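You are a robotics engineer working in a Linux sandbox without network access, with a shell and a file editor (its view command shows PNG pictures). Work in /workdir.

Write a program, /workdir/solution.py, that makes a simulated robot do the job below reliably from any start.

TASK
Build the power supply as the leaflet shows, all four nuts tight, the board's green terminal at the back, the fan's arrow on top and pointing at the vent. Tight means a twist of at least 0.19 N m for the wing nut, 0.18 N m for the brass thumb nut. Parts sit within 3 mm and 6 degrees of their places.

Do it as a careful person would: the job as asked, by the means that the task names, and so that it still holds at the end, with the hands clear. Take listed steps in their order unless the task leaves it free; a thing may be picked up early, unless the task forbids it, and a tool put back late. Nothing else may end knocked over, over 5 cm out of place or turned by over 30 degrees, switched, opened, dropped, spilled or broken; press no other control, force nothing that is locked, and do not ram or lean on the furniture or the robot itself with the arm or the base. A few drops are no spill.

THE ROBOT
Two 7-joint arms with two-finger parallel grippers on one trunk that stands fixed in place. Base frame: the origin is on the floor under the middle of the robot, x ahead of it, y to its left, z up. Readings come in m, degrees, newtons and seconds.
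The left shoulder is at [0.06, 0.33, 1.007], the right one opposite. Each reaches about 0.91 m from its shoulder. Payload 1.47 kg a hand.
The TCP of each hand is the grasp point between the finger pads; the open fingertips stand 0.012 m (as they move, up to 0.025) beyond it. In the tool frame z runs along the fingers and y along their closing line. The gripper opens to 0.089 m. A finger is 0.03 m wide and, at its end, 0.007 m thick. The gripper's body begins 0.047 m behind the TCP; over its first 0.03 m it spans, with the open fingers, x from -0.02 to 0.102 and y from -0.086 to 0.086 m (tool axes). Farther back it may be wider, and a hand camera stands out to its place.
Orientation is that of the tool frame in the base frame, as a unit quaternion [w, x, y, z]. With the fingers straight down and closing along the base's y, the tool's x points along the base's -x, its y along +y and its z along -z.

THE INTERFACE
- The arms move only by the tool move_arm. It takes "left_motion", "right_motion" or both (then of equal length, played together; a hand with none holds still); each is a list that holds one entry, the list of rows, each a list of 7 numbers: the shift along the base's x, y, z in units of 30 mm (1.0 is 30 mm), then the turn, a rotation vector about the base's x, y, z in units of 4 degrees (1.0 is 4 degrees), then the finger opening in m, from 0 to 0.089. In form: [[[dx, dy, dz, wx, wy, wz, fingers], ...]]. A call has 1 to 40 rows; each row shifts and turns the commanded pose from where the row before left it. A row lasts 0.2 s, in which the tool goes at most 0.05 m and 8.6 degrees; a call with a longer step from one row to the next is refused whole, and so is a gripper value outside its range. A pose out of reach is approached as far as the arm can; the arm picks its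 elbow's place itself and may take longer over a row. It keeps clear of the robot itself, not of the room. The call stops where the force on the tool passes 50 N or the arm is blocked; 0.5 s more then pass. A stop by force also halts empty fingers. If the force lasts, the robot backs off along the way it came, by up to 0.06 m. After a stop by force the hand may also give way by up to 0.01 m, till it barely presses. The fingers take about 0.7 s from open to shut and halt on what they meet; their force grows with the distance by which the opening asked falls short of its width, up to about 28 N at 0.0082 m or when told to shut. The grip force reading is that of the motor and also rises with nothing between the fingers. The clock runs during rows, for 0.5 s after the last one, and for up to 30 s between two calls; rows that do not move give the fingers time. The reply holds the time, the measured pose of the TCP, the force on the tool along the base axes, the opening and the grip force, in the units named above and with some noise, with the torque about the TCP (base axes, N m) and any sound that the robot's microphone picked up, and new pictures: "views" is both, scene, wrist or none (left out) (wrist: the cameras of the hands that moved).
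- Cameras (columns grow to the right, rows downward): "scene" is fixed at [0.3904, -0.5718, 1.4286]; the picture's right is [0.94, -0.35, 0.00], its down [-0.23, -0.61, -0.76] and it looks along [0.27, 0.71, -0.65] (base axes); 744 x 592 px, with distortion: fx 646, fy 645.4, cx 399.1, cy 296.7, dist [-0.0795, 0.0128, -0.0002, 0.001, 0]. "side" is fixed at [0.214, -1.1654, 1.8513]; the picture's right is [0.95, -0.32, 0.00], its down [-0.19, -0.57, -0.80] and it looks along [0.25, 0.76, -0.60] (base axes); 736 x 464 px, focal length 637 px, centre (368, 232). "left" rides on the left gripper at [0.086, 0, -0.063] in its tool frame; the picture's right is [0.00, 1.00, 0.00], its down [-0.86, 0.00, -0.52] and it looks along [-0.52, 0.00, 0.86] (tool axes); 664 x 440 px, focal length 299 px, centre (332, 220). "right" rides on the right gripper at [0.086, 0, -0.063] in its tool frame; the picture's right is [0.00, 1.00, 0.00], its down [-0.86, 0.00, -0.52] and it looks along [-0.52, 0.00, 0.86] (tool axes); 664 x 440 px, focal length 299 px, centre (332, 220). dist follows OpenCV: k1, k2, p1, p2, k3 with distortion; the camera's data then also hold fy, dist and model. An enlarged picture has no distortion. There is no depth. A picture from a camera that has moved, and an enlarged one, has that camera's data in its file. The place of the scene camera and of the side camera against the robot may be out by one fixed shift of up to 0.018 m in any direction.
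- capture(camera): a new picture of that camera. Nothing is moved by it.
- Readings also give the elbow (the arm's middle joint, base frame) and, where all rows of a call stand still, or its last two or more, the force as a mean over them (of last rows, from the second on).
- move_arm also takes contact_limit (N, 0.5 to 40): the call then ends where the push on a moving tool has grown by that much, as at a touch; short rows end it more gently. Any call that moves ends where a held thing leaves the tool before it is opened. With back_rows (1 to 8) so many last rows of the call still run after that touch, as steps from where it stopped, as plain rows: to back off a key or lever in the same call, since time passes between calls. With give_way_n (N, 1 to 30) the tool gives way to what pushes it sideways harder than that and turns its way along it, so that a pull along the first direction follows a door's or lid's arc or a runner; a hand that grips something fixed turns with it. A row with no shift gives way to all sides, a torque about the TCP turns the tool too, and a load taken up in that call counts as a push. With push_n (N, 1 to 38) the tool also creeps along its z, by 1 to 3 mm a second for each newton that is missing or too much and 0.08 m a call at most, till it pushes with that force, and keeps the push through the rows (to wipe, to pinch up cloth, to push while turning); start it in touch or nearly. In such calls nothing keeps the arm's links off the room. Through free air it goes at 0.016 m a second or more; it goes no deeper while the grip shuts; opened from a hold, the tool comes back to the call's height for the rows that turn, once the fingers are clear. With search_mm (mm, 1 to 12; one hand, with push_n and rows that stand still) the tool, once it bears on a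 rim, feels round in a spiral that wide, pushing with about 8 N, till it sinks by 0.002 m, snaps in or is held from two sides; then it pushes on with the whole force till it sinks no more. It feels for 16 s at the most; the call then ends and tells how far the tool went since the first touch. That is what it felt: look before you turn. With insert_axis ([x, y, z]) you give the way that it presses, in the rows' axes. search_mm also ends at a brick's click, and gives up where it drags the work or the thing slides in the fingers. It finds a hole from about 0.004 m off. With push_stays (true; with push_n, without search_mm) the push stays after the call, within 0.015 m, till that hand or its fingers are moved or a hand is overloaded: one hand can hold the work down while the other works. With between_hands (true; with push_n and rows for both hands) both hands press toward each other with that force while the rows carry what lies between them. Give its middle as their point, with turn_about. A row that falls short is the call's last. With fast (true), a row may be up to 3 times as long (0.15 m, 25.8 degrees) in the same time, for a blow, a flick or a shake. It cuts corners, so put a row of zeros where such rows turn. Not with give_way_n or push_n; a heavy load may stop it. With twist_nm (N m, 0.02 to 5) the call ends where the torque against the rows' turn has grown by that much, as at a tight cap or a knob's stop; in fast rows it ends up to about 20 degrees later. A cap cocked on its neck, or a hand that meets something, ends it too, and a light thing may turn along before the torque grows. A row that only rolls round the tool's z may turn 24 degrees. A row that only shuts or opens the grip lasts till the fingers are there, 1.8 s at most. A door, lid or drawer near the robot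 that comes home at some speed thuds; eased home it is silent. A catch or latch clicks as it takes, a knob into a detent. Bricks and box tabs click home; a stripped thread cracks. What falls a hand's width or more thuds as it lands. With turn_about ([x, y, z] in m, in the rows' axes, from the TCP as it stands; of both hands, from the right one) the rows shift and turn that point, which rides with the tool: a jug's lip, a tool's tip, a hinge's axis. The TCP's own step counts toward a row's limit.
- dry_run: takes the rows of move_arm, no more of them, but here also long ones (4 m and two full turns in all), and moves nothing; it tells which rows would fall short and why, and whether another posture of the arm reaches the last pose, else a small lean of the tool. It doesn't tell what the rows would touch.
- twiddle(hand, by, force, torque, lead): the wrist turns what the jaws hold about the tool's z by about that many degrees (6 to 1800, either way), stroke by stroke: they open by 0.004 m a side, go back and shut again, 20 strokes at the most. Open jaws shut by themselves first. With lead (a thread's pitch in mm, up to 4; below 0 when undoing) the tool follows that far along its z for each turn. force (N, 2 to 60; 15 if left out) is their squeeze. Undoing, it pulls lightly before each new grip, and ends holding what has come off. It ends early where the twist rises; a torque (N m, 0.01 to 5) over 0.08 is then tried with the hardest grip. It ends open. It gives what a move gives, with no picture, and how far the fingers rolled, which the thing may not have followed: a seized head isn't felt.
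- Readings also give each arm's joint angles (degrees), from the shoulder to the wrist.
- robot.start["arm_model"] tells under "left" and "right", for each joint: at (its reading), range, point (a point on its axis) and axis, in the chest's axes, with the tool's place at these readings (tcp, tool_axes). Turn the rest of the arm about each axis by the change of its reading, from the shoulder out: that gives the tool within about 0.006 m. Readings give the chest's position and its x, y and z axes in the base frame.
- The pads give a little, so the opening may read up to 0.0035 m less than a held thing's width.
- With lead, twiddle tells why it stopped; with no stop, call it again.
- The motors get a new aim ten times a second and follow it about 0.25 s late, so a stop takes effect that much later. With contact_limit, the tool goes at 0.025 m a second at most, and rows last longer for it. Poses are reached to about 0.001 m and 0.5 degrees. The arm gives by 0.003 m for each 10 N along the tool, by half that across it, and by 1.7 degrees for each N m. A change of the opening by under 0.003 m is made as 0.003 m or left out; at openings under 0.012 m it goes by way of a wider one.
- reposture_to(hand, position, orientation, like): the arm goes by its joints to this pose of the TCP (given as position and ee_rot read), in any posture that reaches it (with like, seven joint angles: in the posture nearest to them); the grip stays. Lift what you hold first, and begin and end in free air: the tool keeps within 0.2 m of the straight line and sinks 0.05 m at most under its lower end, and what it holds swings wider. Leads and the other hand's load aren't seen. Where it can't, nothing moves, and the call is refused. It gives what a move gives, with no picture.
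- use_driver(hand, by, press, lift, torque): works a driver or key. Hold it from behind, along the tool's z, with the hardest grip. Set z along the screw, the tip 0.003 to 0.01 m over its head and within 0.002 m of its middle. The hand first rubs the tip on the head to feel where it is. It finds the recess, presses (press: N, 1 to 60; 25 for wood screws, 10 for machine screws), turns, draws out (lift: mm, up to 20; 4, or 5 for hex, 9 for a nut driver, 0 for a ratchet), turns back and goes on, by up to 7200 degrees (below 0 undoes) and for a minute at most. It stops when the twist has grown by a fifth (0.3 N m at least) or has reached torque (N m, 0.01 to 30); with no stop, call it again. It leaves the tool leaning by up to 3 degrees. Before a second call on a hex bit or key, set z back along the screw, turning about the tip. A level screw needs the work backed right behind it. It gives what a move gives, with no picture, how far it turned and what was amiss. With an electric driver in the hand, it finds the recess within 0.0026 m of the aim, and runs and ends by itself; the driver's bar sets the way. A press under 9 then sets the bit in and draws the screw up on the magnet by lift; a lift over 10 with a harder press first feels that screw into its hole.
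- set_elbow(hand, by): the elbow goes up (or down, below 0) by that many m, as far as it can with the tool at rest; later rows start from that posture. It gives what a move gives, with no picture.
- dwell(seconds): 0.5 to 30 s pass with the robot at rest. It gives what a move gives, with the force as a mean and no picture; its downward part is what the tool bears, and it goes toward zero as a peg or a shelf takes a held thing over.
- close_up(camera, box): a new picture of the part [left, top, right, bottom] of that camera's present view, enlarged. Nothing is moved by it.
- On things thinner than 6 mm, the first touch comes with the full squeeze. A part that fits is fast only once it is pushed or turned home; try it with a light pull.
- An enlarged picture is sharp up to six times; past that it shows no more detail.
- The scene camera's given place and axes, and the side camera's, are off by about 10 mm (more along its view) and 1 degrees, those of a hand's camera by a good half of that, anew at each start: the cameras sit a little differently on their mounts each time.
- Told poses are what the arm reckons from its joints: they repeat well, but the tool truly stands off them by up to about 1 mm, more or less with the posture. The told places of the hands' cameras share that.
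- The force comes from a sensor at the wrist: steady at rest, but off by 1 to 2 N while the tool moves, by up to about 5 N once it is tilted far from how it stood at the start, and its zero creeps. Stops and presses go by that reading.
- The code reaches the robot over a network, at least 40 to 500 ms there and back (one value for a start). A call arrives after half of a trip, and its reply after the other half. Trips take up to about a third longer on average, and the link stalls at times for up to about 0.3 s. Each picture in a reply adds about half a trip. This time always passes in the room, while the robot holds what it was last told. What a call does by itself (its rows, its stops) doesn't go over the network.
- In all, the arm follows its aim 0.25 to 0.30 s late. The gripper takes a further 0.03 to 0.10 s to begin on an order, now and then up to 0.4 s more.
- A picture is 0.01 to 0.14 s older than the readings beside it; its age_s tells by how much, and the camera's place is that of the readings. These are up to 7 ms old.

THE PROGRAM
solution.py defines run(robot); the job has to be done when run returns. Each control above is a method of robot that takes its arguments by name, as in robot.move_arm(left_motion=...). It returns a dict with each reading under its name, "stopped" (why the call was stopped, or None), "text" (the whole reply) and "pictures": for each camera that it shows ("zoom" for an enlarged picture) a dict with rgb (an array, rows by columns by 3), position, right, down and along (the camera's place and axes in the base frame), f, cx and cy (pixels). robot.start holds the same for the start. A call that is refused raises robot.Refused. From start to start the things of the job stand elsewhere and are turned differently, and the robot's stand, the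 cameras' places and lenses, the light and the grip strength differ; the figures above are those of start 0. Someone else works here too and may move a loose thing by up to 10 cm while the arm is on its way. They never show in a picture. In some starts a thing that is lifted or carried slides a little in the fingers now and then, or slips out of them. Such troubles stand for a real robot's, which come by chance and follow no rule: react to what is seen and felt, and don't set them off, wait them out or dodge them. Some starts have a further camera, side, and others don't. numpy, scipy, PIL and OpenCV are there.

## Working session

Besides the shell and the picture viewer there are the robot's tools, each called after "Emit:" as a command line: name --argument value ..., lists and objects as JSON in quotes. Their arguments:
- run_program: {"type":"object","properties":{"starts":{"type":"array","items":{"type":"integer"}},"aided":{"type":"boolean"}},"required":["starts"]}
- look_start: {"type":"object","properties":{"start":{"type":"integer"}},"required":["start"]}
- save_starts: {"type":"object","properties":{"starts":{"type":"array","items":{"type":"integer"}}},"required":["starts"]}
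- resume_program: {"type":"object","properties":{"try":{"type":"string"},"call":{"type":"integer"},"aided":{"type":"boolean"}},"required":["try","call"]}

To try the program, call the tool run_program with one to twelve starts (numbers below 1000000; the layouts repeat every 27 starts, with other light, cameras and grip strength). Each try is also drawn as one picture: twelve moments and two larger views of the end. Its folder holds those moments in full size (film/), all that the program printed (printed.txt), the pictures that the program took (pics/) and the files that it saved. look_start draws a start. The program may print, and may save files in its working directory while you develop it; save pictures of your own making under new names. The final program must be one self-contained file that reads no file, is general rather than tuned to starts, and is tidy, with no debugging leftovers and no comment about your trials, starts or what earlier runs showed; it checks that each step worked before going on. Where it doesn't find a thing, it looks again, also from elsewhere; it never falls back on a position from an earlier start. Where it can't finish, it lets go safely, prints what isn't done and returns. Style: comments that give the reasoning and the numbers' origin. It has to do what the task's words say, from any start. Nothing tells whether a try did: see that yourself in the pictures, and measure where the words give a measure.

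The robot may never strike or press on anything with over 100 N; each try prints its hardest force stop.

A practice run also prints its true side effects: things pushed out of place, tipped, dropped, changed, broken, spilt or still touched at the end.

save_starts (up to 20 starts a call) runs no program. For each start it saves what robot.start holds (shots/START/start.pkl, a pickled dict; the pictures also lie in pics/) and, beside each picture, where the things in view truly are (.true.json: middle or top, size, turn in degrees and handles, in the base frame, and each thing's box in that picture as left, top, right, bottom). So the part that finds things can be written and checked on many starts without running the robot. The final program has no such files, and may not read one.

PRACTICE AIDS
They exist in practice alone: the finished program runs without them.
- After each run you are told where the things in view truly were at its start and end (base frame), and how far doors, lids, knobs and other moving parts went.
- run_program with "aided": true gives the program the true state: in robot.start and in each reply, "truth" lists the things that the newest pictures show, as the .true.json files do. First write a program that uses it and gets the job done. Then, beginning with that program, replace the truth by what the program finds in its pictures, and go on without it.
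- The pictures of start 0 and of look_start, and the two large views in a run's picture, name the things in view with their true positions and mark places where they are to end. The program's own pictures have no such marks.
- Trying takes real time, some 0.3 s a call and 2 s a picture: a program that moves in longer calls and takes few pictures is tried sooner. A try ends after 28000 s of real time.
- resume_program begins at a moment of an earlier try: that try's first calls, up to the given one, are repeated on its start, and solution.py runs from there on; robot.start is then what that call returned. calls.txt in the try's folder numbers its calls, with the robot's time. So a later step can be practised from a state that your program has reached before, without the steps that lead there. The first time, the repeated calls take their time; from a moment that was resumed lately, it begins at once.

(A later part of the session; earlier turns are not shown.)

```bash
cd /workdir; cat src/a_geometry.py src/b_models.py
```

```text
import copy
import functools
import itertools
from types import SimpleNamespace

import cv2
import numpy as np
from numpy.linalg import inv, norm
from scipy.linalg import block_diag
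from scipy.spatial import ConvexHull
from scipy.spatial.transform import Rotation

# ---------------------------------------------------------------------------
# Geometry. Millimetres and degrees throughout; a pose is a 4 x 4 matrix.
# ---------------------------------------------------------------------------

X, Y, Z = np.eye(3)


def frame(shift=(0, 0, 0), turn=(0, 0, 0)):
    """The pose with this origin, turned by this rotation vector."""
    pose = np.eye(4)
    pose[:3, :3] = cv2.Rodrigues(np.radians(np.array(turn, float)))[0]
    pose[:3, 3] = shift
    return pose


def turn_of(pose):
    """The rotation vector of a pose, or of each in a stack."""
    return Rotation.from_matrix(pose[..., :3, :3]).as_rotvec(degrees=True)


def placed(pose, points):
    return np.asarray(points) @ pose[:3, :3].T + pose[:3, 3]


def turned_about(point, turn):
    """The motion that turns space about a point."""
    return frame(point, turn) @ frame(-np.asarray(point))


def angle_between(a, b):
    return np.degrees(np.arctan2(norm(np.cross(a, b), axis=-1), np.sum(a * b, axis=-1)))


def azimuth(vector):
    return np.degrees(np.arctan2(vector[..., 1], vector[..., 0]))


def wrapped(angle, period=360):
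    return (angle + period / 2) % period - period / 2


def ring(radius, z, centre=(0, 0), corners=36):
    a = np.arange(corners) * 2 * np.pi / corners
    return np.c_[centre[0] + radius * np.cos(a), centre[1] + radius * np.sin(a), np.full(corners, z)]


def lathe(profile, centre=(0, 0), corners=36):
    """Corners of a solid of revolution with this (radius, height) profile."""
    return np.vstack([ring(r, z, centre, corners) for r, z in profile])


def box(xs, ys, zs):
    return np.array(list(itertools.product(xs, ys, zs)), float)


class Shape:
    """Convex solids, black or not, and outlines (holes, prints) drawn on them, as points along their edges."""

    def __init__(self, solids=(), black=(), outlines=(), step=1.5):
        self.solids = [*solids, *black]
        self.black = np.arange(len(self.solids)) >= len(solids)
        planes, edges = [], []
        for corners, is_black in zip(self.solids, self.black):
            hull = ConvexHull(corners)
            normals = hull.equations[:, :3]
            planes.append(np.unique(hull.equations.round(4), axis=0))
            for i, k in np.ndindex(hull.neighbors.shape):
                j, triangle = hull.neighbors[i, k], corners[hull.simplices[i]]
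                if j > i and normals[i] @ normals[j] < 0.9999:
                    # Facets that only stand in for a round surface meet at under 35 degrees.
                    crease = not is_black and normals[i] @ normals[j] < np.cos(np.radians(35))
                    edges.append((triangle[k - 1], triangle[k - 2], normals[i], normals[j], crease, is_black))
        for corners, normal in outlines:
            sides = zip(corners, np.roll(corners, 1, axis=0), np.broadcast_to(normal, corners.shape))
            edges += [(a, b, facing, facing, True, False) for a, b, facing in sides]
        start, end, *traits = map(np.array, zip(*edges))
        counts = np.ceil(norm(end - start, axis=1) / step).astype(int)
        edge = np.repeat(np.arange(len(edges)), counts)
        self.strides = ((end - start) / counts[:, None])[edge]
        self.points = start[edge] + self.strides * np.concatenate([np.arange(n) + 0.5 for n in counts])[:, None]
        self.left, self.right, self.crease, self.on_black = (trait[edge] for trait in traits)
        self.planes = np.vstack(planes)
        self.first_plane = np.cumsum([0] + [len(p) for p in planes[:-1]])
        self.middle = (self.points.min(0) + self.points.max(0)) / 2
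        self.radius = norm(self.points - self.middle, axis=1).max()

    def crossings(self, points, eye, grow):
        """Where the line from each point (0) to the eye (1) enters and leaves each solid, grown by a margin."""
        normals, offsets = self.planes[:, :3], self.planes[:, 3] - grow
        here = points @ normals.T + offsets
        fall = here - (normals @ eye + offsets) + 1e-9
        crossing = here / fall
        return (np.maximum.reduceat(np.where(fall > 0, crossing, -np.inf), self.first_plane, axis=1),
                np.minimum.reduceat(np.where(fall < 0, crossing, 1), self.first_plane, axis=1))

    def contour(self, eye):
        """Indices of the points that show as an edge from there, and which of them are on a solid's outline."""
        rays = eye - self.points
        left, right = (rays * self.left).sum(1) > 0, (rays * self.right).sum(1) > 0
        index = np.flatnonzero((left != right) | (left & self.crease))
        enters, leaves = self.crossings(self.points[index], eye, -0.25)
        # Black in front of black makes no edge either.
        lost = (enters < leaves) & ((leaves > 0) | self.on_black[index, None] & self.black)
        index = index[~lost.any(axis=1)]
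        return index, (left != right)[index]


# ---------------------------------------------------------------------------
# Shapes. Their sizes come from fitting them to enlarged pictures of the kit.
# ---------------------------------------------------------------------------

TABLE_Z, MAT_Z, FLOOR_Z = 740, 752, 760
OPEN = 89

# Chassis frame: origin in the middle of its floor, x toward the vent, y to the back.
BOLTS = [(-100, 0, 44), (-22, 0, 44)]
THREADED_STUDS = [(84, 46, 23.2), (32, -46, 23.2)]
PLAIN_STUDS = [(32, 46, 20.8), (84, -46, 20.8)]


def chassis_shape():
    walls = [box((-145, -142), (-78, 78), (0, 26)), box((142, 145), (-77, 77), (0, 63.3)),
             box((-145, 145), (-80, -77), (0, 12.6)), box((-145, 145), (77, 80), (0, 26.3))]
    for side in (-1, 1):
        # The fan's guides: a cheek and a lip, each with a lead-in at the top.
        cheek = [box((114, 143), (side * 34.9, side * inner), (z,)) for inner, z in ((31, 0), (31, 31.5), (33, 35.4))]
        lip = [box((114, inner), (side * 34.9, side * 24), (z,)) for inner, z in ((117, 0), (117, 31.5), (115, 35.4))]
        walls += [np.vstack(cheek), np.vstack(lip)]
    studs = [lathe([(3, 0), (3, top - 1.4), (1.9, top)], (x, y), 16)
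             for x, y, top in BOLTS + THREADED_STUDS + PLAIN_STUDS]
    return Shape(studs, walls, step=3)


def holes(radius, height):
    return [(ring(radius, 0, corners=20), -Z), (ring(radius, height, corners=20), Z)]


def washer_shape(radius, height, hole):
    return Shape([lathe([(radius, 0), (radius, height)], corners=24 + 12 * int(radius / 12))],
                 outlines=holes(hole, height), step=radius / 7)


def thumb_nut_shape():
    collar, head = lathe([(7.5, 0), (7.5, 4.5)], corners=24), lathe([(11.9, 4), (11.9, 14)])
    return Shape([collar, head], outlines=holes(3.3, 14))


def wing_nut_shape():
    outline = [(5.2, 1.4), (11.9, 5.2), (17.8, 12.1), (16.9, 17.8), (11, 17.8), (5.2, 7.7)]
    wings = [np.array([(x, side * y, z) for y, z in outline for x in (-1.5, 1.5)]) for side in (-1, 1)]
    return Shape([lathe([(7.05, 0), (7.05, 8.1)], corners=24), *wings], outlines=holes(3.3, 8.1), step=1)


def transformer_shape():
    shoulder = [(23.7 + 6.3 * np.sin(a), 7.9 - 7.9 * np.cos(a)) for a in np.radians([0, 30, 60, 90])]
    body = lathe(shoulder + [(r, 32.2 - z) for r, z in shoulder], corners=48)
    tape = [(ring(30.4, z), ring(1, 0)) for z in (10.2, 22.3)]
    return Shape([body], outlines=holes(3.7, 32.2) + holes(12, 32.2) + tape, step=4)


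def board_shape():
    # Of the 2 mm plate only the top face shows edges.
    plate, terminal = box((-35.1, 35.1), (-55.1, 55.1), (1.8, 2)), box((-23, -9), (25, 35), (2, 14))
    cans = [lathe([(10.8, 2), (10.8, 31.5)], (0, y), 24) for y in (-12, 12)]
    marks = [(ring(3.5, 2, (x, y), 20), Z) for x in (-26, 26) for y in (-46, 46)]
    marks += [(ring(8, 31.5, (0, y), 24), Z) for y in (-12, 12)]
    return Shape([plate, terminal], cans + [box((9, 25), (-36, -24), (2, 9))], marks, step=3)


def fan_shape():
    arrow = [(8, 0), (0.8, 8.4), (0.8, 3.2), (-7.3, 3.2), (-7.3, -3.2), (0.8, -3.2), (0.8, -8.4)]
    label = np.roll(ring(11.5, 10, (0, 30)), 1, axis=1)
    return Shape(black=[box((-10, 10), (-30, 30), (0, 60))],
                 outlines=[(np.c_[arrow, np.full(7, 60)], Z), (label, X)], step=2)


CHASSIS = chassis_shape()
MAT = box((-400, 400), (-200, 110), (MAT_Z - FLOOR_Z,))
TRAY = box((-145, 145), (-80, 80), (0,))
# The leaflet is an A3 sheet that leans back by 30 degrees; its origin is the middle of its foot.
LEAFLET = Shape([placed(frame(turn=(-30, 0, 0)), box((-210, 210), (0, 1), (0, 297)))], step=6)


def fingertip(opening):
    """How far the tips stand beyond the TCP: they swing on 55 mm links, from 12 mm open to 25 mm shut."""
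    return np.sqrt(55 ** 2 - (opening / 2 - 9) ** 2) - 30.4


@functools.cache
def fingers(opening, links=True):
    """Both fingers in the tool frame."""
    half, tip = opening / 2, fingertip(opening)

    def slab(half_width, ys, end, corner):
        return np.vstack([box((-half_width + inset, half_width - inset), ys, (end - back,))
                          for inset, back in ((corner, 0), (0.3 * corner, 0.3 * corner), (0, corner), (0, 40))])

    solids = []
    for side in (-1, 1):
        inner = side * half
        solids += [slab(14.5, (inner, inner + side * 2.3), tip - 0.85, 2.1),  # rubber pad
                   slab(15.8, (inner + side * 1.8, inner + side * 7), tip, 2.7),  # steel plate
                   box((-7.8, 7.8), (inner + side * 4, inner + side * 14), (tip - 10.8, tip - 44))]  # rib
        if links:
            knuckle = side * (60 + 0.6 * half), -47 - 0.0005 * half ** 2.83
            solids.append(np.vstack([box((-14, 14), (inner + side * 2, inner + side * 18), (tip - 40, tip - 52)),
                                     box((-14, 14), (knuckle[0] - side * 30, knuckle[0]), (knuckle[1],))]))
    return Shape(black=solids, step=3)


HAND = Shape([np.vstack([box((-27, 27), (-53, 53), (-47,)), box((-38, 38), (-53, 53), (-150,))]),  # body
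              box((27, 113), (-16, 16), (-58, -110)),  # camera on its stalk
              box((-59, -27), (-18, 18), (-82, -150)),  # connector
              lathe([(52, -150), (52, -300)], corners=12)], step=12)  # wrist
```

```bash
cd /workdir; cat src/d_arm.py src/e_kinds.py
```

```text
# ---------------------------------------------------------------------------
# The arms.
# ---------------------------------------------------------------------------

DOWN = frame(turn=(180, 0, 0))  # fingers straight down, the camera on the +x side


def aimed(heading, tilt):
    """The tool with its camera on the side of this azimuth, and its fingers tipped toward that side."""
    return frame(turn=(0, 0, heading)) @ frame(turn=(0, -tilt, 0)) @ DOWN


class Arm:
    """One arm with its hand and camera."""

    def __init__(self, robot, side):
        self.robot, self.side, self.reading = robot, side, robot.start
        model = robot.start['arm_model'][side]
        chest = np.eye(4)
        chest[:3, :3], chest[:3, 3] = np.transpose(robot.start['chest axes']), robot.start['chest position']
        self.zero, self.limits = np.array(model['at']), np.array(model['range'])
        self.pivots = 1000 * placed(chest, model['point'])
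        self.axes = np.array(model['axis']) @ chest[:3, :3].T
        self.axes /= norm(self.axes, axis=1)[:, None]
        self.zero_tool = frame(1000 * placed(chest, model['tcp']))
        self.zero_tool[:3, :3] = Rotation.from_matrix(chest[:3, :3] @ np.transpose(model['tool_axes'])).as_matrix()
        self.shoulder = self.pivots[0]
        self.aim, self.opening = self.pose, OPEN
        # The description allows the camera about 6 mm and 0.6 degrees of error on its mount.
        self.mount = Estimate(CAMERA_MOUNT, 6, 0.6)

    # Readings

    def read(self, name):
        return np.array(self.reading[f'{self.side}_{name}'])

    @property
    def pose(self):
        return frame(1000 * self.read('position'), Rotation.from_quat(np.roll(self.read('ee_rot'), -1)).as_rotvec(True))

    @property
    def width(self):
        return 1000 * float(self.read('gripper_width'))

    @property
    def twist(self):
        """The torque about the vertical, from its share along the tool, which the force's error doesn't spoil."""
        return self.read('torque') @ self.pose[:3, 2] / self.pose[2, 2]

    # Kinematics

    def chain(self, joints):
        """Tool poses, joint places and joint axes for a stack of joint angles."""
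        motion = np.tile(np.eye(4), (len(joints), 1, 1))
        pivots, axes = [], []
        for pivot, axis, angles in zip(self.pivots, self.axes, (joints - self.zero).T):
            pivots.append(motion[:, :3, :3] @ pivot + motion[:, :3, 3])
            axes.append(motion[:, :3, :3] @ axis)
            motion[:, :3, :3] = motion[:, :3, :3] @ Rotation.from_rotvec(np.outer(angles, axis), True).as_matrix()
            motion[:, :3, 3] = pivots[-1] - motion[:, :3, :3] @ pivot
        return motion @ self.zero_tool, np.stack(pivots, 1), np.stack(axes, 1)

    def solve(self, poses):
        """Joint angles with the elbow up for a stack of tool poses, and whether each is a sound posture."""
        joints = np.tile([0., 15, 0, 95, 0, 60, 0], (len(poses), 1))
        ahead = self.chain(joints[:1])[0][0, :3, 3] - self.shoulder
        wrists = poses[:, :3, 3] - 247 * poses[:, :3, 2] - self.shoulder
        joints[:, 0] = (azimuth(wrists) - azimuth(ahead)) * np.sign(self.axes[0, 2])
        tools, _, axes = self.chain(joints)
        have, want = tools[:, :3, 0], poses[:, :3, 0]
        joints[:, 6] = np.degrees(np.arctan2((np.cross(have, want) * axes[:, 6]).sum(1), (have * want).sum(1)))
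        # The joints that swing the elbow aside are used sparingly.
        freedom = np.array([1, 1, 0.3, 1, 0.7, 1, 1])
        for _ in range(30):
            tools, pivots, axes = self.chain(joints)
            miss = np.c_[poses[:, :3, 3] - tools[:, :3, 3], 250 * np.radians(turn_of(poses @ inv(tools)))]
            slopes = np.concatenate([np.cross(axes, tools[:, None, :3, 3] - pivots), 250 * axes], 2) * freedom[:, None]
            damping = (10 + 0.3 * (miss ** 2).sum(1))[:, None, None] * np.eye(6)
            step = slopes @ np.linalg.solve(slopes.transpose(0, 2, 1) @ slopes + damping, miss[..., None])
            joints = wrapped(joints + np.degrees(step[..., 0]) * freedom)
            joints[:, 3] = np.maximum(joints[:, 3], 28)
        # Straight moves let the elbow wander, which needs spare travel; a straight wrist would flip over.
        spare = np.minimum(joints - self.limits[:, 0], self.limits[:, 1] - joints)
        return joints, (norm(miss, axis=1) < 1) & (spare.min(1) > 15) & (joints[:, 5] > 12)

    def spare_reach(self, poses):
        """How much further the arm could stretch: 645 mm to a wrist that lies 247 mm back and 76 mm aside."""
        way = poses[..., :3, 3] - self.shoulder
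        along = (way * poses[..., :3, 2]).sum(-1)
        aside = np.sqrt(np.maximum((way ** 2).sum(-1) - along ** 2, 0))
        return 645 - np.hypot(along - 247, aside - 76)

    def bearing(self, points):
        return azimuth(points - self.shoulder)

    def lean_and_spin(self, poses):
        """The tool's lean from straight down (a rotation vector), and its camera's azimuth less the arm's."""
        pivot = np.cross(-Z, poses[..., :3, 2])
        lean = pivot * (angle_between(-Z, poses[..., :3, 2]) / (norm(pivot, axis=-1) + 1e-9))[..., None]
        side = Rotation.from_rotvec(-lean, degrees=True).apply(np.array(poses[..., :3, 0]))
        return lean, wrapped(azimuth(side) - self.bearing(poses[..., :3, 3]))

    def way(self, start, goal, step=45, turn=7.5):
        """Poses along the straight line, turning the way round that keeps the last joint off its stop."""
        ends = np.array([start, goal])
        leans, spins = self.lean_and_spin(ends)
        places = ends[:, :3, 3]
        headings = spins + self.bearing(places)
        angle = np.hypot(norm(leans[1] - leans[0]), headings[1] - headings[0])
        count = int(np.ceil(max(norm(places[1] - places[0]) / step, angle / turn, 1)))
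        shares = [np.array([1 - i / count, i / count]) for i in range(1, count + 1)]
        return [frame(s @ places, s @ leans) @ aimed(s @ headings, 0) for s in shares]

    # Controls

    def call(self, control, **arguments):
        self.reading = getattr(self.robot, control)(**arguments)
        trace(self, control, arguments)  #DEV
        if self.reading['stopped']:
            self.aim = self.pose
        return self.reading['stopped']

    def play(self, poses, openings=None, **limits):
        """Goes through the poses, a row each. Returns why it was stopped, or None."""
        openings = np.broadcast_to(self.opening if openings is None else openings, len(poses))
        for first in range(0, len(poses), 40):
            rows = []
            for pose, self.opening in zip(poses[first:first + 40], openings[first:]):
                shift, turn = pose[:3, 3] - self.aim[:3, 3], turn_of(pose @ inv(self.aim))
                rows.append([float(v) for v in (*shift / 30, *turn / 4, self.opening / 1000)])
                self.aim = pose.copy()
            if stopped := self.call('move_arm', **{f'{self.side}_motion': [rows]}, **limits):
                return stopped
        return None

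    def glide(self, goal, opening=None, step=45, rest=0, **limits):
        return self.play(self.way(self.aim, goal, step) + [goal] * rest, opening, **limits)

    def shift(self, by, **details):
        return self.glide(frame(by) @ self.aim, **details)

    def settle(self, goal):
        """Takes out what is left of the arm's error, which its readings show."""
        for _ in range(3):
            miss = goal[:3, 3] - self.pose[:3, 3]
            if not 0.5 < norm(miss) < 5:
                break
            self.aim = frame(-0.7 * miss) @ goal
            self.glide(goal, rest=1)

    def grip(self, opening):
        self.play([self.aim] * 2, opening)

    def swing(self, goal):
        """Goes by the joints, which also brings the elbow back up. Returns whether it got there."""
        like = self.solve(goal[None])[0][0]
        orientation = np.roll(Rotation.from_matrix(goal[:3, :3]).as_quat(), 1)
        try:
            stopped = self.call('reposture_to', hand=self.side, position=(goal[:3, 3] / 1000).tolist(),
                                orientation=orientation.tolist(), like=like.tolist())
        except self.robot.Refused:
            return False
        if not stopped:
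            self.aim = goal.copy()
        return not stopped

    def at(self, goal, within=3):
        return norm(self.pose[:3, 3] - goal[:3, 3]) < within and norm(turn_of(inv(goal) @ self.pose)) < 2

    def look(self, *targets, screens=()):
        """One picture for each target: None for the whole view, or (point, radius) for an enlarged one."""
        # The tool truly stands up to a millimetre off its reading, alike for all pictures from one place.
        slack = Estimate(np.eye(4), 0.5, 0.1)
        views = []
        for target in targets:
            if target is None:
                picture = self.robot.capture(camera=self.side)['pictures'][self.side]
            else:
                x, y, depth = placed(inv(self.pose @ self.mount.pose), target[0])
                size = np.array([332, 220])
                half = size * np.clip(299 * target[1] / depth / 220, 1 / 6, 1)
                centre = np.clip(size + 299 * np.array([x, y]) / depth, half, 2 * size - half)
                window = np.r_[centre - half, centre + half].round().astype(int).tolist()
                picture = self.robot.close_up(camera=self.side, box=window)['pictures']['zoom']
            # The picture tells the hand's turn more finely than the rounded quaternion does.
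            turn = Rotation.from_matrix(np.c_[picture['right'], picture['down'], picture['along']]).as_matrix()
            tool = self.pose
            tool[:3, :3] = turn @ CAMERA_MOUNT[:3, :3].T
            views.append(View(picture, tool, slack, self.mount, [(fingers(round(self.width)), tool), *screens]))
            views[-1].hand, views[-1].width = self.side, self.width  #DEV
        return views

    def vantage(self, target, distance, spin=0):
        """A pose within reach that shows the target just over the fingers, from as nearly above as can be."""
        sight = CAMERA_MOUNT @ frame(turn=(8, 0, 0))
        for back, tilt, turn in itertools.product((1, 1.3), (39, 30, 50, 20, 60), (spin, spin / 2)):
            pose = aimed(self.bearing(target) + turn, tilt)
            pose = frame(target - placed(pose @ sight, (0, 0, distance * back))) @ pose
            if self.spare_reach(pose) > 10 and self.solve(pose[None])[1][0]:
                return pose
        return None


# ---------------------------------------------------------------------------
# The kinds of part: how they may lie and how they can be held.
# ---------------------------------------------------------------------------

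ALL_TURNS = np.array([frame(turn=(0, 0, yaw)) for yaw in range(0, 360, 15)])
GRIP = [('tool', float, (4, 4)), ('width', float), ('cost', float), ('firm', bool)]


def pinch(centre, width, patch, turn=(0, 0, 0), pitch=135, cost=0.0):
    """A firm place for the jaws: they close along its y and touch a patch of these half sizes along its x and z."""
    spots = box(np.linspace(-1, 1, 7) * patch[0], (0,), np.linspace(-1, 1, 7) * patch[1])
    return SimpleNamespace(pose=frame(centre, turn), width=width, pairs=spots[:, None], firm=True, cost=cost,
                           pitches=range(-pitch, pitch + 1, 15))


def loose_pinch(shape, attitude, pitches=range(-180, 180, 15)):
    """Where jaws that close along the attitude's y meet the shape; it may swivel there. None if it would slip out."""
    points = placed(inv(attitude), shape.points)
    low, high = points[:, 1].min(), points[:, 1].max()
    near, far = points[points[:, 1] < low + 0.25], points[points[:, 1] > high - 0.25]
    apart = norm((near[:, None] - far)[..., ::2], axis=-1)
    facing = apart.min(1) < apart.min() + 1
    pairs = np.stack([near, far[apart.argmin(1)]], axis=1)[facing]
    # Rubber surely holds two points that lie within 20 degrees of its closing line.
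    skew = np.degrees(np.arctan2(apart.min(), high - low))
    if skew > 20 or high - low > OPEN - 8:
        return None
    centre = pairs.mean((0, 1))
    return SimpleNamespace(pose=attitude @ frame(centre), width=high - low, pairs=pairs - centre, firm=False,
                           cost=0.5 + (skew / 18) ** 2, pitches=pitches)


def grips_of(pinches, depths=(1, 2, 3, 4.5, 6.5, 9, 13), asides=(-9, 0, 9)):
    """The poses of the tool, in the part's frame, that put enough of a pinch between the pads, each with its cost."""
    grips = []
    for place in filter(None, pinches):
        tip = fingertip(place.width)
        shifts = box(asides, (0,), np.array(depths) - tip)
        for pitch in place.pitches:
            x, _, z = np.moveaxis(placed(inv(aimed(0, pitch)), place.pairs) - shifts[:, None, None], -1, 0)
            # The rubber is 29 mm wide and starts nearly a millimetre up the finger.
            inset = np.minimum(14.5 - abs(x), tip - 0.85 - z).min(-1)
            covered = (inset > (0 if place.firm else 0.9)).mean(-1)
            costs = place.cost + 2 * (1 - covered) + 1.5 / (0.7 + inset.mean(-1).clip(0)) + abs(shifts[:, 0]) / 50
            grips += [(place.pose @ aimed(0, pitch) @ frame(shifts[i]), place.width, costs[i], place.firm)
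                      for i in np.flatnonzero(covered > (0.35 if place.firm else 0.22))]
    return np.array(grips, GRIP).view(np.recarray)


class Kind:
    """What the parts of one sort share.

    fold: in how many turns about its axis it looks alike (0 for all). rests: the attitudes, as tilt and roll,
    in which it lies still on level ground. pedestal: how high it is laid out. lean: how far off upright it safely rights
    itself when let go. drop: from how high over its seat it may slide down by itself.
    """

    def __init__(self, name, shape, fold, pinches, loose=(), rests=((0, 0),), pedestal=0, lean=0, drop=1,
                 entry=0, thread=0, sweep=0, reversible=False):
        self.name, self.shape, self.fold, self.rests, self.pedestal = name, shape, fold, rests, pedestal
        self.lean, self.drop, self.reversible = lean, drop, reversible
        self.entry, self.thread, self.sweep = entry, thread, sweep
        self.turns = ALL_TURNS[::24 // fold if fold else 1]
        self.flip = turned_about(shape.middle, (0, 180, 0))
        self.grips = grips_of([*pinches, *(loose_pinch(shape, frame(turn=turn)) for turn in loose)])

    def all_round(self, rests, step):
        """The attitudes of these rests that differ, a step of yaw apart."""
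        return [frame(turn=(0, 0, yaw)) @ frame(turn=(0, tilt, 0)) @ frame(turn=(0, 0, roll)) for tilt, roll in rests
                for yaw in range(0, 360 if tilt % 180 else 360 // (self.fold or 360), step)]

    def alike(self, pose):
        """The poses that cannot be told from this one; for a round part, one of them has its y level."""
        if not self.fold:
            pose = pose @ frame(turn=(0, 0, azimuth(pose[2])))
        poses = pose @ self.turns
        return np.vstack([poses, poses @ self.flip]) if self.reversible else poses


SPACER = Kind('spacer', washer_shape(7.05, 14, 3.5), 0, [pinch((0, 0, 7), 14, (0, 6.5))],
              rests=((0, 0), (90, 0)), lean=20, drop=12, entry=23, reversible=True)
THUMB_NUT = Kind('thumb nut', thumb_nut_shape(), 0, [pinch((0, 0, 9), 23.6, (0, 4.5), pitch=180)],
                 rests=((0, 0), (90, 0), (50, 0), (180, 0)), lean=15, entry=7, thread=6, sweep=4)
WING_NUT = Kind('wing nut', wing_nut_shape(), 2, [pinch((0, 0, 4), 14, (0, 3.5), (0, 0, 90), 60)],
                loose=[(0, 0, roll) for roll in (-16.3, -8, 0, 8, 16.3)],
                rests=((0, 0), (90, -16.3), (90, 16.3), (180, 0)), lean=25, entry=7, thread=6, sweep=15)
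PAD = Kind('rubber pad', washer_shape(28, 3, 3.75), 0, [pinch((0, 0, 1.5), 56, (0, 1.3), pitch=45)],
           pedestal=11, drop=12, entry=44, reversible=True)
DISC = Kind('steel disc', washer_shape(24, 2, 3.75), 0, [pinch((0, 0, 1), 48, (0, 0.9), pitch=45)],
            pedestal=11, drop=3, entry=9, reversible=True)
TRANSFORMER = Kind('transformer', transformer_shape(), 0, [pinch((0, 0, 16), 60, (0, 9))],
                   rests=((0, 0), (90, 0)), lean=10, entry=41, reversible=True)
BOARD = Kind('board', board_shape(), 1,
             [pinch((0, y, 1), 70.2, (8, 0.9), (0, 0, yaw), 45, abs(y) / 25) for yaw in (-90, 90)
              for y in (-35, -18, 0, 18, 35)] +
             [pinch((0, 0, 24), 21.6, (12, 7), (0, 0, yaw), 60, 2) for yaw in (-90, 90)],
             pedestal=12, drop=3, entry=9)
FAN = Kind('fan', fan_shape(), 1,
           [pinch((0, 0, 48), 60, (8, 9), (0, 0, yaw), 180) for yaw in (0, 180)] +
           [pinch((0, 0, 53), 20, (12, 5), (0, 0, yaw), 60, 0.5) for yaw in (-90, 90)],
           loose=[(-90, 0, 0), (90, 0, 0)], rests=((0, 0), (-90, 0), (90, 0)), lean=8, drop=18, entry=35)
LARGE, SMALL = (PAD, DISC, TRANSFORMER, BOARD, FAN), (SPACER, THUMB_NUT, WING_NUT)

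# The leaflet's steps, with the seats in the chassis frame. Their heights add up the parts beneath.
STEPS = [(SPACER, [(x, y, 0) for x, y, _ in THREADED_STUDS + PLAIN_STUDS]), (BOARD, [(58, 0, 14)]),
         (THUMB_NUT, [(x, y, 16) for x, y, _ in THREADED_STUDS]),
         *((kind, [(x, y, z) for x, y, _ in BOLTS])
           for kind, z in ((PAD, 0), (TRANSFORMER, 3), (DISC, 35), (WING_NUT, 37))),
         (FAN, [(127.5, 0, 0)])]


class Part(Estimate):
    """A part of the kit; raised is the height of its pedestal, foot the level it reaches down to when tipped."""

    def __init__(self, kind, pose, shift=3, turn=12, raised=0, foot=None):
        super().__init__(pose, shift, turn, kind.shape)
        self.kind, self.raised, self.foot, self.views = kind, raised, foot, []

    @property
    def middle(self):
        return placed(self.pose, self.shape.middle)
```

```bash
cd /workdir; cat src/c_vision.py src/f_bench.py
```

```text
# ---------------------------------------------------------------------------
# Vision: shapes are laid over the pictures and moved until their edges agree.
# ---------------------------------------------------------------------------

# The hand camera in its tool frame, from the robot's description.
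CAMERA_MOUNT = np.array([[0, -0.8562, -0.5166, 86], [1, 0, 0, 0], [0, -0.5166, 0.8562, -63], [0, 0, 0, 1]])


class Estimate:
    """A pose to be fitted, with the spread (mm, degrees; along the outer axes) of what is known beforehand."""

    def __init__(self, pose, shift, turn, shape=None):
        self.pose, self.prior, self.shape = pose.copy(), pose.copy(), shape
        self.spread = np.r_[np.broadcast_to(shift, 3), np.broadcast_to(turn, 3)]

    def stiffness(self):
        weighted = np.kron(np.eye(2), self.pose[:3, :3]) / self.spread[:, None]
        return weighted.T @ weighted


class View:
    """A hand camera's picture. The camera stands at tool @ slack @ mount."""

    def __init__(self, picture, tool, slack, mount, screens):
        self.rgb, self.f = picture['rgb'], picture['f']
        # Pixel centres lie half a pixel inside the picture's edges.
        self.centre = np.array([picture['cx'], picture['cy']]) - 0.5
        self.size = np.array(self.rgb.shape[1::-1])
        self.tool, self.slack, self.mount, self.screens = tool, slack, mount, screens
        # Brass on wood differs in colour more than in shade, and dim pictures have weak edges: boost both.
        grey = self.rgb.mean(-1, keepdims=True, dtype=np.float32)
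        self.vivid = (grey + 1.8 * (self.rgb - grey)) * np.float32(np.clip(110 / (np.median(grey) + 1), 1, 2))
        self.levels = {}

    @property
    def camera(self):
        return self.tool @ self.slack.pose @ self.mount.pose

    def project(self, points):
        local = placed(inv(self.camera), points)
        depth = np.maximum(local[..., 2], 1)
        return self.centre + self.f * local[..., :2] / depth[..., None], depth

    def on_level(self, pixels, z):
        """Where the rays through these pixels meet the level plane at that height."""
        camera = self.camera
        rays = (np.asarray(pixels) - self.centre) / self.f @ camera[:3, :2].T + camera[:3, 2]
        return camera[:3, 3] + rays * (z - camera[2, 3]) / rays[..., 2:]

    def inside(self, pixels, margin=3):
        return ((pixels > margin) & (pixels < self.size - 1 - margin)).all(axis=-1)

    def blurred(self, stride):
        octave = int(np.log2(max(stride, 1)) + 0.5)
        if octave not in self.levels:
            self.levels[octave] = cv2.GaussianBlur(self.vivid, (0, 0), 0.7 * 2 ** octave)
        return self.levels[octave]

    def riding(self):
        """The same view in the tool frame, for things that move with the hand."""
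        view = copy.copy(self)
        view.tool, view.slack, view.screens = np.eye(4), Estimate(np.eye(4), 0, 0), [(self.screens[0][0], np.eye(4))]
        return view

    def shows(self, points, shape, pose):
        """Which of these points of a shape are in the picture and not behind anything else."""
        world, eye = placed(pose, points), self.camera[:3, 3]
        pixels, depth = self.project(world)
        keep = self.inside(pixels) & (depth > 20)
        for screen, screen_pose in self.screens:
            if screen is not shape or norm(screen_pose[:3, 3] - pose[:3, 3]) > shape.radius:
                into = inv(screen_pose)
                enters, leaves = screen.crossings(placed(into, world[keep]), placed(into, eye), 0.7)
                keep[keep] = ~(np.maximum(enters, 0) < leaves).any(axis=1)
        return keep

    def contour(self, shape, pose):
        """The shape's edge points that are in sight, with what is needed to compare them with the picture."""
        index, outline = shape.contour(placed(inv(pose), self.camera[:3, 3]))
        keep = self.shows(shape.points[index], shape, pose)
        index, outline = index[keep], outline[keep]
        world = placed(pose, shape.points[index])
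        pixels, depth = self.project(world)
        along = self.project(world + shape.strides[index] @ pose[:3, :3].T)[0] - pixels
        outward = self.project(world + (shape.left + shape.right)[index] @ pose[:3, :3].T)[0] - pixels
        length = norm(along, axis=1) + 1e-9
        normals = along[:, ::-1] * (1, -1) / length[:, None]
        normals[(normals * outward).sum(1) < 0] *= -1
        # An edge between two faces of one colour may not show, so it counts less than the outline.
        return SimpleNamespace(points=shape.points[index], pixels=pixels, normals=normals, scale=depth / self.f,
                               black=shape.on_black[index], weights=length * depth / self.f * (0.5 + 0.5 * outline))

    def match(self, body, reach):
        """Pairs each edge point of the body with the likeliest edge within reach (mm) along its normal."""
        edge = self.contour(body.shape, body.pose)
        count = len(edge.points)
        if count < 5:
            return None
        edge.reach = max(reach / np.median(edge.scale), 1.5)
        stride = max(1.0, edge.reach / 6)
        half = int(np.ceil(edge.reach / stride)) + 2
        steps = np.arange(-half, half + 1) * stride
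        across = edge.normals[:, None, None] * steps[:, None]
        along = (edge.normals[:, ::-1] * (1, -1))[:, None, None] * (np.arange(-1, 2) * stride)[:, None, None]
        grid = (edge.pixels[:, None, None] + across + along).astype(np.float32).reshape(count, -1, 2)
        patch = cv2.remap(self.blurred(stride), grid, None, cv2.INTER_LINEAR, borderMode=cv2.BORDER_REPLICATE)
        patch = patch.reshape(count, 3, -1, 3)
        change = (patch[:, :, 2:] - patch[:, :, :-2]).mean(1)
        rise = norm(change, axis=-1) * ((change.sum(-1) > 0) | ~edge.black[:, None])
        drift = norm(patch[:, 2, 2:-2] - patch[:, 0, 2:-2], axis=-1)
        before, peak, after = rise[:, :-2], rise[:, 1:-1], rise[:, 2:]
        # Grain gives steps of a few grey levels; a true edge is stronger and runs along the model's.
        clarity = np.clip((peak - 1.5 * drift - 4) / 12, 0, 1) * (peak >= before) * (peak >= after)
        merit = clarity * peak ** 0.4 * np.exp(-(steps[2:-2] / edge.reach) ** 2)
        best = np.arange(count), merit.argmax(axis=1)
        between = (before - after)[best] / np.minimum(2 * (before + after - 2 * peak)[best], -1e-3)
        edge.offsets = steps[2:-2][best[1]] + np.clip(between, -0.5, 0.5) * stride
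        edge.found = edge.pixels + edge.normals * edge.offsets[:, None]
        edge.clarity = clarity[best]
        return edge


def fit(unknowns, sightings, reaches=(3, 1.5, 0.8, 0.4)):
    """Moves the unknown estimates till the edges of each (body, view) agree: robust Gauss-Newton."""
    for reach in reaches:
        matches = [(body, view, match) for body, view in sightings if (match := view.match(body, reach))]
        for _ in range(3):
            stiffness = block_diag(*(e.stiffness() for e in unknowns))
            strays = [inv(e.pose) @ e.prior for e in unknowns]
            pull = stiffness @ np.concatenate([np.r_[s[:3, 3], turn_of(s)] for s in strays])
            for body, view, match in matches:
                world = placed(body.pose, match.points)
                pixels, depth = view.project(world)
                normals = match.normals
                misses = ((match.found - pixels) * normals).sum(1)
                # The direction in space, per pixel, in which each point must move to cross its edge.
                slopes = np.c_[normals, -((pixels - view.centre) * normals).sum(1) / view.f]
                slopes = slopes @ view.camera[:3, :3].T * (view.f / depth)[:, None]
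                frames = {body: (body.pose, 1), view.mount: (view.camera, -1),
                          view.slack: (view.tool @ view.slack.pose, -1)}
                jacobian = np.zeros((len(world), len(unknowns), 6))
                for i, unknown in enumerate(unknowns):
                    if unknown in frames:
                        pose, sign = frames[unknown]
                        twists = np.radians(np.cross(world - pose[:3, 3], slopes))
                        jacobian[:, i] = sign * np.c_[slopes @ pose[:3, :3], twists @ pose[:3, :3]]
                jacobian = jacobian.reshape(len(world), -1)
                # Edges are good to 0.4 px and the model to 0.15 mm; errors stay alike over some 5 mm of edge.
                variance = 0.4 ** 2 + (0.15 / match.scale) ** 2
                weights = match.clarity * match.weights / 5 / variance
                weights = weights / (1 + (3 * misses / match.reach) ** 2)
                stiffness += jacobian.T @ (jacobian * weights[:, None])
                pull += jacobian.T @ (misses * weights)
            for unknown, step in zip(unknowns, np.linalg.solve(stiffness, pull).reshape(-1, 6)):
                unknown.pose = unknown.pose @ frame(step[:3], step[3:])


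def agreement(body, views):
    """The share of the body's edges in sight that the pictures confirm, and the length in sight (mm)."""
    confirmed = total = 0.0
    for view in views:
        if match := view.match(body, 0.6):
            near = np.exp(-(match.offsets / match.reach) ** 2)
            confirmed += match.weights @ (match.clarity * near)
            total += match.weights.sum()
    return confirmed / (total + 1e-6), total


def slide(shape, poses, view, span):
    """Slides each pose level by up to span, to where the picture's edges run most like its own; best first."""
    middle = placed(poses[0], shape.middle)
    pixel, depth = view.project(middle)
    # Coarse cells forgive the few degrees between one trial pose and the next.
    cell = max(1.0, min(shape.radius / 12, 4) * view.f / depth)
    scope, body = (int(1.3 * size * view.f / depth / cell) + 2 for size in (span, shape.radius))
    half = scope + body
    warp = np.c_[np.eye(2) * cell, pixel - half * cell]
    small = cv2.warpAffine(view.blurred(cell), warp, (2 * half + 1,) * 2, borderMode=cv2.BORDER_REPLICATE,
                           flags=cv2.INTER_LINEAR | cv2.WARP_INVERSE_MAP)
    # Squaring a gradient drops its sign, so that the three colours can be summed.
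    field = (((cv2.Sobel(small, -1, 1, 0) + 1j * cv2.Sobel(small, -1, 0, 1)) / 4) ** 2).sum(-1)
    strength = np.sqrt(abs(field))
    # An edge counts where it is clear, and little beside a stronger one.
    strength = np.clip((strength - 4) / 14, 0, 1) * (strength / cv2.dilate(strength + 1e-6, np.ones((3, 3))))
    directions = np.arange(12)[:, None, None] * np.pi / 6
    responses = strength * np.maximum(np.cos(np.angle(field) - directions), 0) ** 2
    windows = np.lib.stride_tricks.sliding_window_view(np.float32(responses), (2 * scope + 1,) * 2, axis=(1, 2))
    beyond = norm(np.mgrid[-scope:scope + 1, -scope:scope + 1], axis=0) > scope
    results = []
    for pose in poses:
        edge = view.contour(shape, pose)
        if len(edge.points) < 10:
            continue
        own = placed(pose, shape.middle)
        cells = np.clip(np.round((edge.pixels - view.project(own)[0]) / cell).astype(int) + body, 0, 2 * body)
        direction = np.round(azimuth(edge.normals) / 15).astype(int) % 12
        score = np.tensordot(np.float32(edge.weights), windows[direction, cells[:, 1], cells[:, 0]] - 0.2, 1)
        _, best, _, where = cv2.minMaxLoc(score - 1e4 * beyond)
        moved = view.on_level(pixel + (np.array(where) - scope) * cell, own[2])
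        results.append((best, frame(moved - own) @ pose))
    return sorted(results, key=lambda result: -result[0])


def calibrate(views, chassis=None):
    """Fits a camera's mount to the open fingers, which ride with it, and to the chassis, which stays."""
    mount, own = views[0].mount, [view.riding() for view in views]
    hand = Estimate(np.eye(4), 0, 0, fingers(OPEN, links=False))
    for view in own:
        view.screens = []
    sightings = [(hand, view) for view in own]
    if chassis is None:
        # The mount can be further off than an edge can be followed, so start from all round.
        trials = []
        for shift in itertools.product((-12, -4, 4, 12), (-12, -4, 4, 12), (-20, -10, 0, 10, 20)):
            mount.pose = CAMERA_MOUNT @ frame(shift)
            fit([mount], sightings, (5, 2.5, 1))
            trials.append((agreement(hand, own)[0], mount.pose))
        mount.pose = max(trials, key=lambda trial: trial[0])[1]
    else:
        sightings += [(chassis, view) for view in views]
        fit([mount, chassis, *{view.slack: 0 for view in views}], sightings, (4, 2, 1, 0.5))
    return agreement(hand, own)[0]


# ---------------------------------------------------------------------------
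# The bench: what stands where, and finding parts on it.
# ---------------------------------------------------------------------------

class Relief:
    """The height of the bench and of the solids on it, mapped in the given frame, a millimetre to a cell."""

    def __init__(self, origin, solids):
        self.into = frame((700, 400, 0)) @ inv(origin)
        self.maps = {0: np.full((900, 1400), TABLE_Z, np.float32)}
        for corners in sorted(solids, key=lambda corners: corners[:, 2].max()):
            cv2.fillConvexPoly(self.maps[0], cv2.convexHull(self.cells(corners)), corners[:, 2].max())

    def cells(self, points):
        return (points @ self.into[:2, :3].T + self.into[:2, 3] + 0.5).astype(np.int32)

    def height(self, points, margin=0):
        """The greatest height within the margin of each point; with a margin below 0, the least."""
        if margin not in self.maps:
            reach = cv2.getStructuringElement(cv2.MORPH_ELLIPSE, (2 * abs(margin) + 1,) * 2)
            self.maps[margin] = (cv2.dilate if margin > 0 else cv2.erode)(self.maps[0], reach)
        cells = self.cells(points)
        return self.maps[margin][cells[..., 1].clip(0, 899), cells[..., 0].clip(0, 1399)]

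    def intrusion(self, points, poses, margin):
        """How deep the points, carried by each pose, lie in the relief; below 0, how far they clear it."""
        world = points @ np.swapaxes(poses[..., :3, :3], -1, -2) + poses[..., None, :3, 3]
        return (self.height(world, margin) - world[..., 2]).max(-1)

    def gap(self, part):
        """How far the part floats over the ground (or lies in it, below 0), giving it the benefit of the doubt."""
        low, high = (-self.intrusion(part.shape.points, part.pose, margin) - part.raised for margin in (2, -2))
        return max(low, 0) + min(high, 0)


def standing(shape, attitude, point):
    """The pose with this attitude that has the shape's middle over the point and its lowest corner level with it."""
    pose = attitude @ frame(-shape.middle)
    return frame(point - Z * placed(pose, shape.points)[:, 2].min()) @ pose


def read_arrow(fan):
    """Turns the fan's pose to suit the white arrow and label in its views. Returns whether no doubt is left."""
    arrow = box(range(-7, 8), range(-8, 9), (60,))
    arrow = arrow[abs(arrow[:, 1]) < np.where(arrow[:, 0] < 0.8, 3.2, 1.17 * (8 - arrow[:, 0]))]
    marks = [(arrow, box((-5, 5), (-18, -13, 13, 18), (60,)), Z),
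             (box((10,), range(-6, 7, 2), range(24, 37, 2)), box((10,), (-24, 24), (6, 54)), X)]
    poses = [fan.pose @ turned_about(fan.shape.middle, (roll, 0, 0)) @ turned_about(fan.shape.middle, (0, 0, yaw))
             for roll in range(0, 360, 90) for yaw in (0, 180)]
    votes = np.zeros(len(poses))
    for (i, pose), view, (white, black, normal) in itertools.product(enumerate(poses), fan.views, marks):
        if angle_between(pose[:3, :3] @ normal, view.camera[:3, 3] - placed(pose, white[0])) < 75:
            pixels = [view.project(placed(pose, spots[view.shows(spots, fan.shape, pose)]))[0].round().astype(int)
                      for spots in (white, black)]
            light, dark = (view.vivid[spots[:, 1], spots[:, 0]].mean(-1) + 10 for spots in pixels)
            if len(dark):
                # A mark is some three times as bright as the plastic beside it, whatever the light.
                votes[i] += np.clip(2 * np.log(light / np.median(dark)) - 1.1, -0.5, 0.5).sum()
    fan.prior = fan.pose = poses[votes.argmax()]
    fan.votes = votes  #DEV
    return np.diff(np.sort(votes))[-1] > 12


def grip_seen(view, kind, expected):
    """The pose of a held part in the tool frame, as the picture shows it; None if it doesn't."""
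    view = view.riding()
    # The jaws fix it along their closing line. It may have slid between them or, less likely, swung.
    starts = [frame((x, 0, z)) @ expected for z in (0, 4, 8, -4) for x in (0, -4, 4)]
    trials = [Part(kind, pose, (1.5, 0.4, 1), (1, 1.5, 1.5)) for pose in starts]
    trials += [Part(kind, turned_about((0, 0, 18), (0, swing, 0)) @ pose, (3, 0.5, 3), (4, 10, 4))
               for pose in starts[:4] for swing in (-25, -8, 8, 25)]
    for i, part in enumerate(trials):
        fit([part], [(part, view)], (3, 1.5, 0.8, 0.4))
        part.share, length = agreement(part, [view])
        part.evidence = (part.share - 0.25 - 0.03 * (i > 0) - 0.06 * (i >= len(starts))) * length
    best = max(trials, key=lambda part: part.evidence)
    log('grip', kind.name, trials.index(best), best.share, trials[0].share, placed(best.pose, kind.shape.middle) - placed(expected, kind.shape.middle), turn_of(best.pose @ inv(expected)))  #DEV
    snap(view, [best], f'grip {best.share:.2f}')  #DEV
    return best.pose if best.share > 0.4 else None


class Bench:
    """What is known of the bench. Its frame is the one that the chassis had at first."""

    def __init__(self, chassis):
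        self.chassis, self.pose, self.leaflet = chassis, chassis.pose, []
        self.loose, self.fitted, self.pedestals = [], [], []

    def point(self, x, y, z=0):
        return placed(self.pose, (x, y, z))

    def seat(self, spot):
        return self.chassis.pose @ frame(spot)

    def bodies(self, without=None):
        return [body for body in (self.chassis, *self.fitted, *self.loose) if body is not without]

    def screens(self, without=None):
        return [(body.shape, body.pose) for body in self.bodies(without) + self.leaflet]

    def relief(self, bodies, fixtures=True):
        solids = [placed(self.pose, MAT), placed(self.chassis.pose, TRAY)]
        solids += [placed(body.pose, solid) for body in bodies for solid in body.shape.solids]
        if fixtures:
            # The sloping leaflet is mapped as a flight of steps.
            solids += self.pedestals + [placed(sheet.pose, box((-215, 215), (0.577 * z - 12, 300), (z,)))
                                        for sheet in self.leaflet for z in range(10, 270, 10)]
        return Relief(self.pose, solids)

    def follow_chassis(self, views):
        """Moves the chassis, with all that is fitted, to where these views (the first a wide one) show it.

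        That takes out the arm's error in this posture, and the chassis also slides under a push of some 6 N.
        Returns the motion, or None if the views don't show the chassis.
        """
        known = self.chassis.pose
        level = frame((*known[:2, 3], FLOOR_Z), azimuth(known[:, 0]) * Z)

        def best_of(poses, reaches):
            trials = [Estimate(pose, (2, 2, 0.3), (0.04, 0.04, 0.3), CHASSIS) for pose in poses]
            for trial in trials:
                fit([trial], [(trial, view) for view in views], reaches)
                trial.share = agreement(trial, views)[0]
            return max(trials, key=lambda trial: trial.share + 0.02 * (trial is trials[0]))

        # A wall's edges lie 3 mm apart and can be mistaken for each other, so start from all round.
        best = best_of([frame(shift) @ level for shift in ((0, 0, 0), *ring(2, 0, corners=4))], (2, 1.2, 0.7))
        if best.share < 0.6:
            slid = slide(CHASSIS, [level @ frame(turn=yaw * Z) for yaw in range(-21, 22, 3)], views[0], 60)
            best = best_of([best.pose] + [pose for _, pose in slid[:3]], (8, 4, 2, 1.2, 0.7))
        log('chassis', best.share, pv(inv(known) @ best.pose))  #DEV
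        snap(views[0], [best], f'chassis {best.share:.2f}') if best.share < 0.7 else None  #DEV
        if best.share < 0.45:
            return None
        motion = best.pose @ inv(known)
        for body in (self.chassis, *self.fitted):
            body.pose = motion @ body.pose
        return motion

    def oddities(self, view, large):
        """A grid of points on the bench, and how much the colours round each suggest a large or a small part."""
        grid = placed(self.pose, np.mgrid[-510:490:2, -243:230:2, :1].T[0])
        ground = self.relief([], fixtures=False).height(grid)
        grid[..., 2] = ground + 3
        pixels = view.project(grid)[0].astype(np.float32)
        colours = np.log(cv2.remap(cv2.GaussianBlur(np.float32(view.rgb), (3, 3), 0), pixels, None, 1) + 8)
        # Shadows change the shade much and the hue little.
        shade = colours.mean(-1, keepdims=True)
        looks = (colours - shade) / 0.25 + shade / 1.2
        clear = view.inside(pixels) & (cv2.remap(self.covered(view, large), pixels, None, cv2.INTER_NEAREST) == 0)
        usual = np.zeros_like(looks)
        for level in np.unique(ground[clear]):
            usual[ground == level] = np.median(looks[clear & (ground == level)], axis=0)
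        if large:
            odd = np.clip(norm(looks - usual, axis=-1) - 0.5, 0, 1)
        else:
            # The mat's edges and lines run along the grid, so they blend in with their row or with their column.
            looks[~clear] = usual[~clear]
            near = [np.median([np.roll(looks, step, axis) for step in range(-20, 21, 4)], axis=0) for axis in (0, 1)]
            odd = np.clip(norm(looks - near, axis=-1).min(0) - 0.15, 0, 1)
        return grid, cv2.GaussianBlur(odd * clear, (0, 0), 8 if large else 2.5)

    def covered(self, view, large):
        """The pixels taken up by the fingers and by things that are known; a pedestal may bear a large part."""
        mask = np.zeros(view.rgb.shape[:2], np.uint8)
        solids = [placed(pose, solid) for shape, pose in view.screens[:1] + self.screens() for solid in shape.solids]
        for corners in solids + self.pedestals * (not large):
            cv2.fillConvexPoly(mask, cv2.convexHull(view.project(corners)[0].clip(-9e3, 9e3).astype(np.int32)), 1)
        return cv2.dilate(mask, np.ones((9, 9)))

    def trials(self, view, point, kind, span, ground):
        """The likeliest ways for a part of this kind to lie near the point."""
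        round_about = ring(kind.shape.radius + span / 2, 0)
        heights = ground.height(point + round_about)
        low, high = heights.min(), np.percentile(heights, 85)
        attitudes = kind.all_round(kind.rests, 15)
        # On level ground only its place and yaw are free; at a step it may also be tipped downhill.
        level = dict(shift=(4, 4, 0.5), turn=(0.7, 0.7, 15))
        ways = [(z, raised, attitudes, level) for z in {low, high} for raised in {0, kind.pedestal}]
        if high > low:
            axis = np.cross((heights - heights.mean()) @ round_about, Z)
            tipped = [frame(turn=axis / norm(axis) * tip) @ attitude for tip in (17, 34) for attitude in attitudes]
            ways.append((low, 0, tipped, dict(foot=low)))
        for z, raised, attitudes, traits in ways:
            spot = view.on_level(view.project(point)[0], z + raised + 3) - 3 * Z
            found = slide(kind.shape, [standing(kind.shape, attitude, spot) for attitude in attitudes], view, span)
            yield from (Part(kind, pose, raised=raised, **traits) for _, pose in found[:2 + len(found) // 12])

    def recognise(self, view, point, kinds, span, guesses=()):
        """The part, of one of these kinds, that best explains the picture near the point; None if none does."""
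        ground = self.relief([self.chassis, *self.fitted], fixtures=False)
        trials = [*guesses] + [part for kind in kinds for part in self.trials(view, point, kind, span, ground)]
        for count, reaches in ((None, (2.5, 1.2)), (5, (1.5, 0.8, 0.4))):
            trials = trials[:count]
            for part in trials:
                # One picture tells distance poorly, so move the part along its line of sight till it rests.
                ray = part.middle - view.camera[:3, 3]
                part.prior = part.pose = frame(ray / abs(ray[2]) * np.clip(ground.gap(part), -15, 15)) @ part.pose
                fit([part], [(part, view)], reaches)
                part.share, length = agreement(part, [view])
                # Chance confirms about a third of any outline; what is confirmed beyond that is evidence.
                doubt = 0.33 + 0.02 * abs(ground.gap(part))
                if part.foot is not None:
                    # A tipped pose can be bent to fit anything, so it has to do better and reach the lower ground.
                    doubt += 0.04 + 0.02 * abs(placed(part.pose, part.shape.points)[:, 2].min() - part.foot)
                part.evidence = (part.share - doubt) * length
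            trials.sort(key=lambda part: -part.evidence)
        self.last_trials = trials  #DEV
        if not trials or trials[0].share < 0.5 or trials[0].evidence < 1.4 * trials[0].shape.radius:
            return None
        # What is half hidden is easily taken for something else.
        best = trials[0]
        return best if view.shows(best.shape.points, best.shape, best.pose).mean() > 0.55 else None

    def add(self, part):
        self.loose.append(part)
        if part.raised:
            # The pedestal stays behind as an obstacle. It is hidden under the part, so a little smaller.
            plate = placed(part.pose, part.shape.solids[0] * (0.8, 0.8, 0))
            self.pedestals = [other for other in self.pedestals if norm(other.mean(0) - plate.mean(0)) > 15]
            self.pedestals.append(np.vstack([plate, plate - part.raised * Z]))
```

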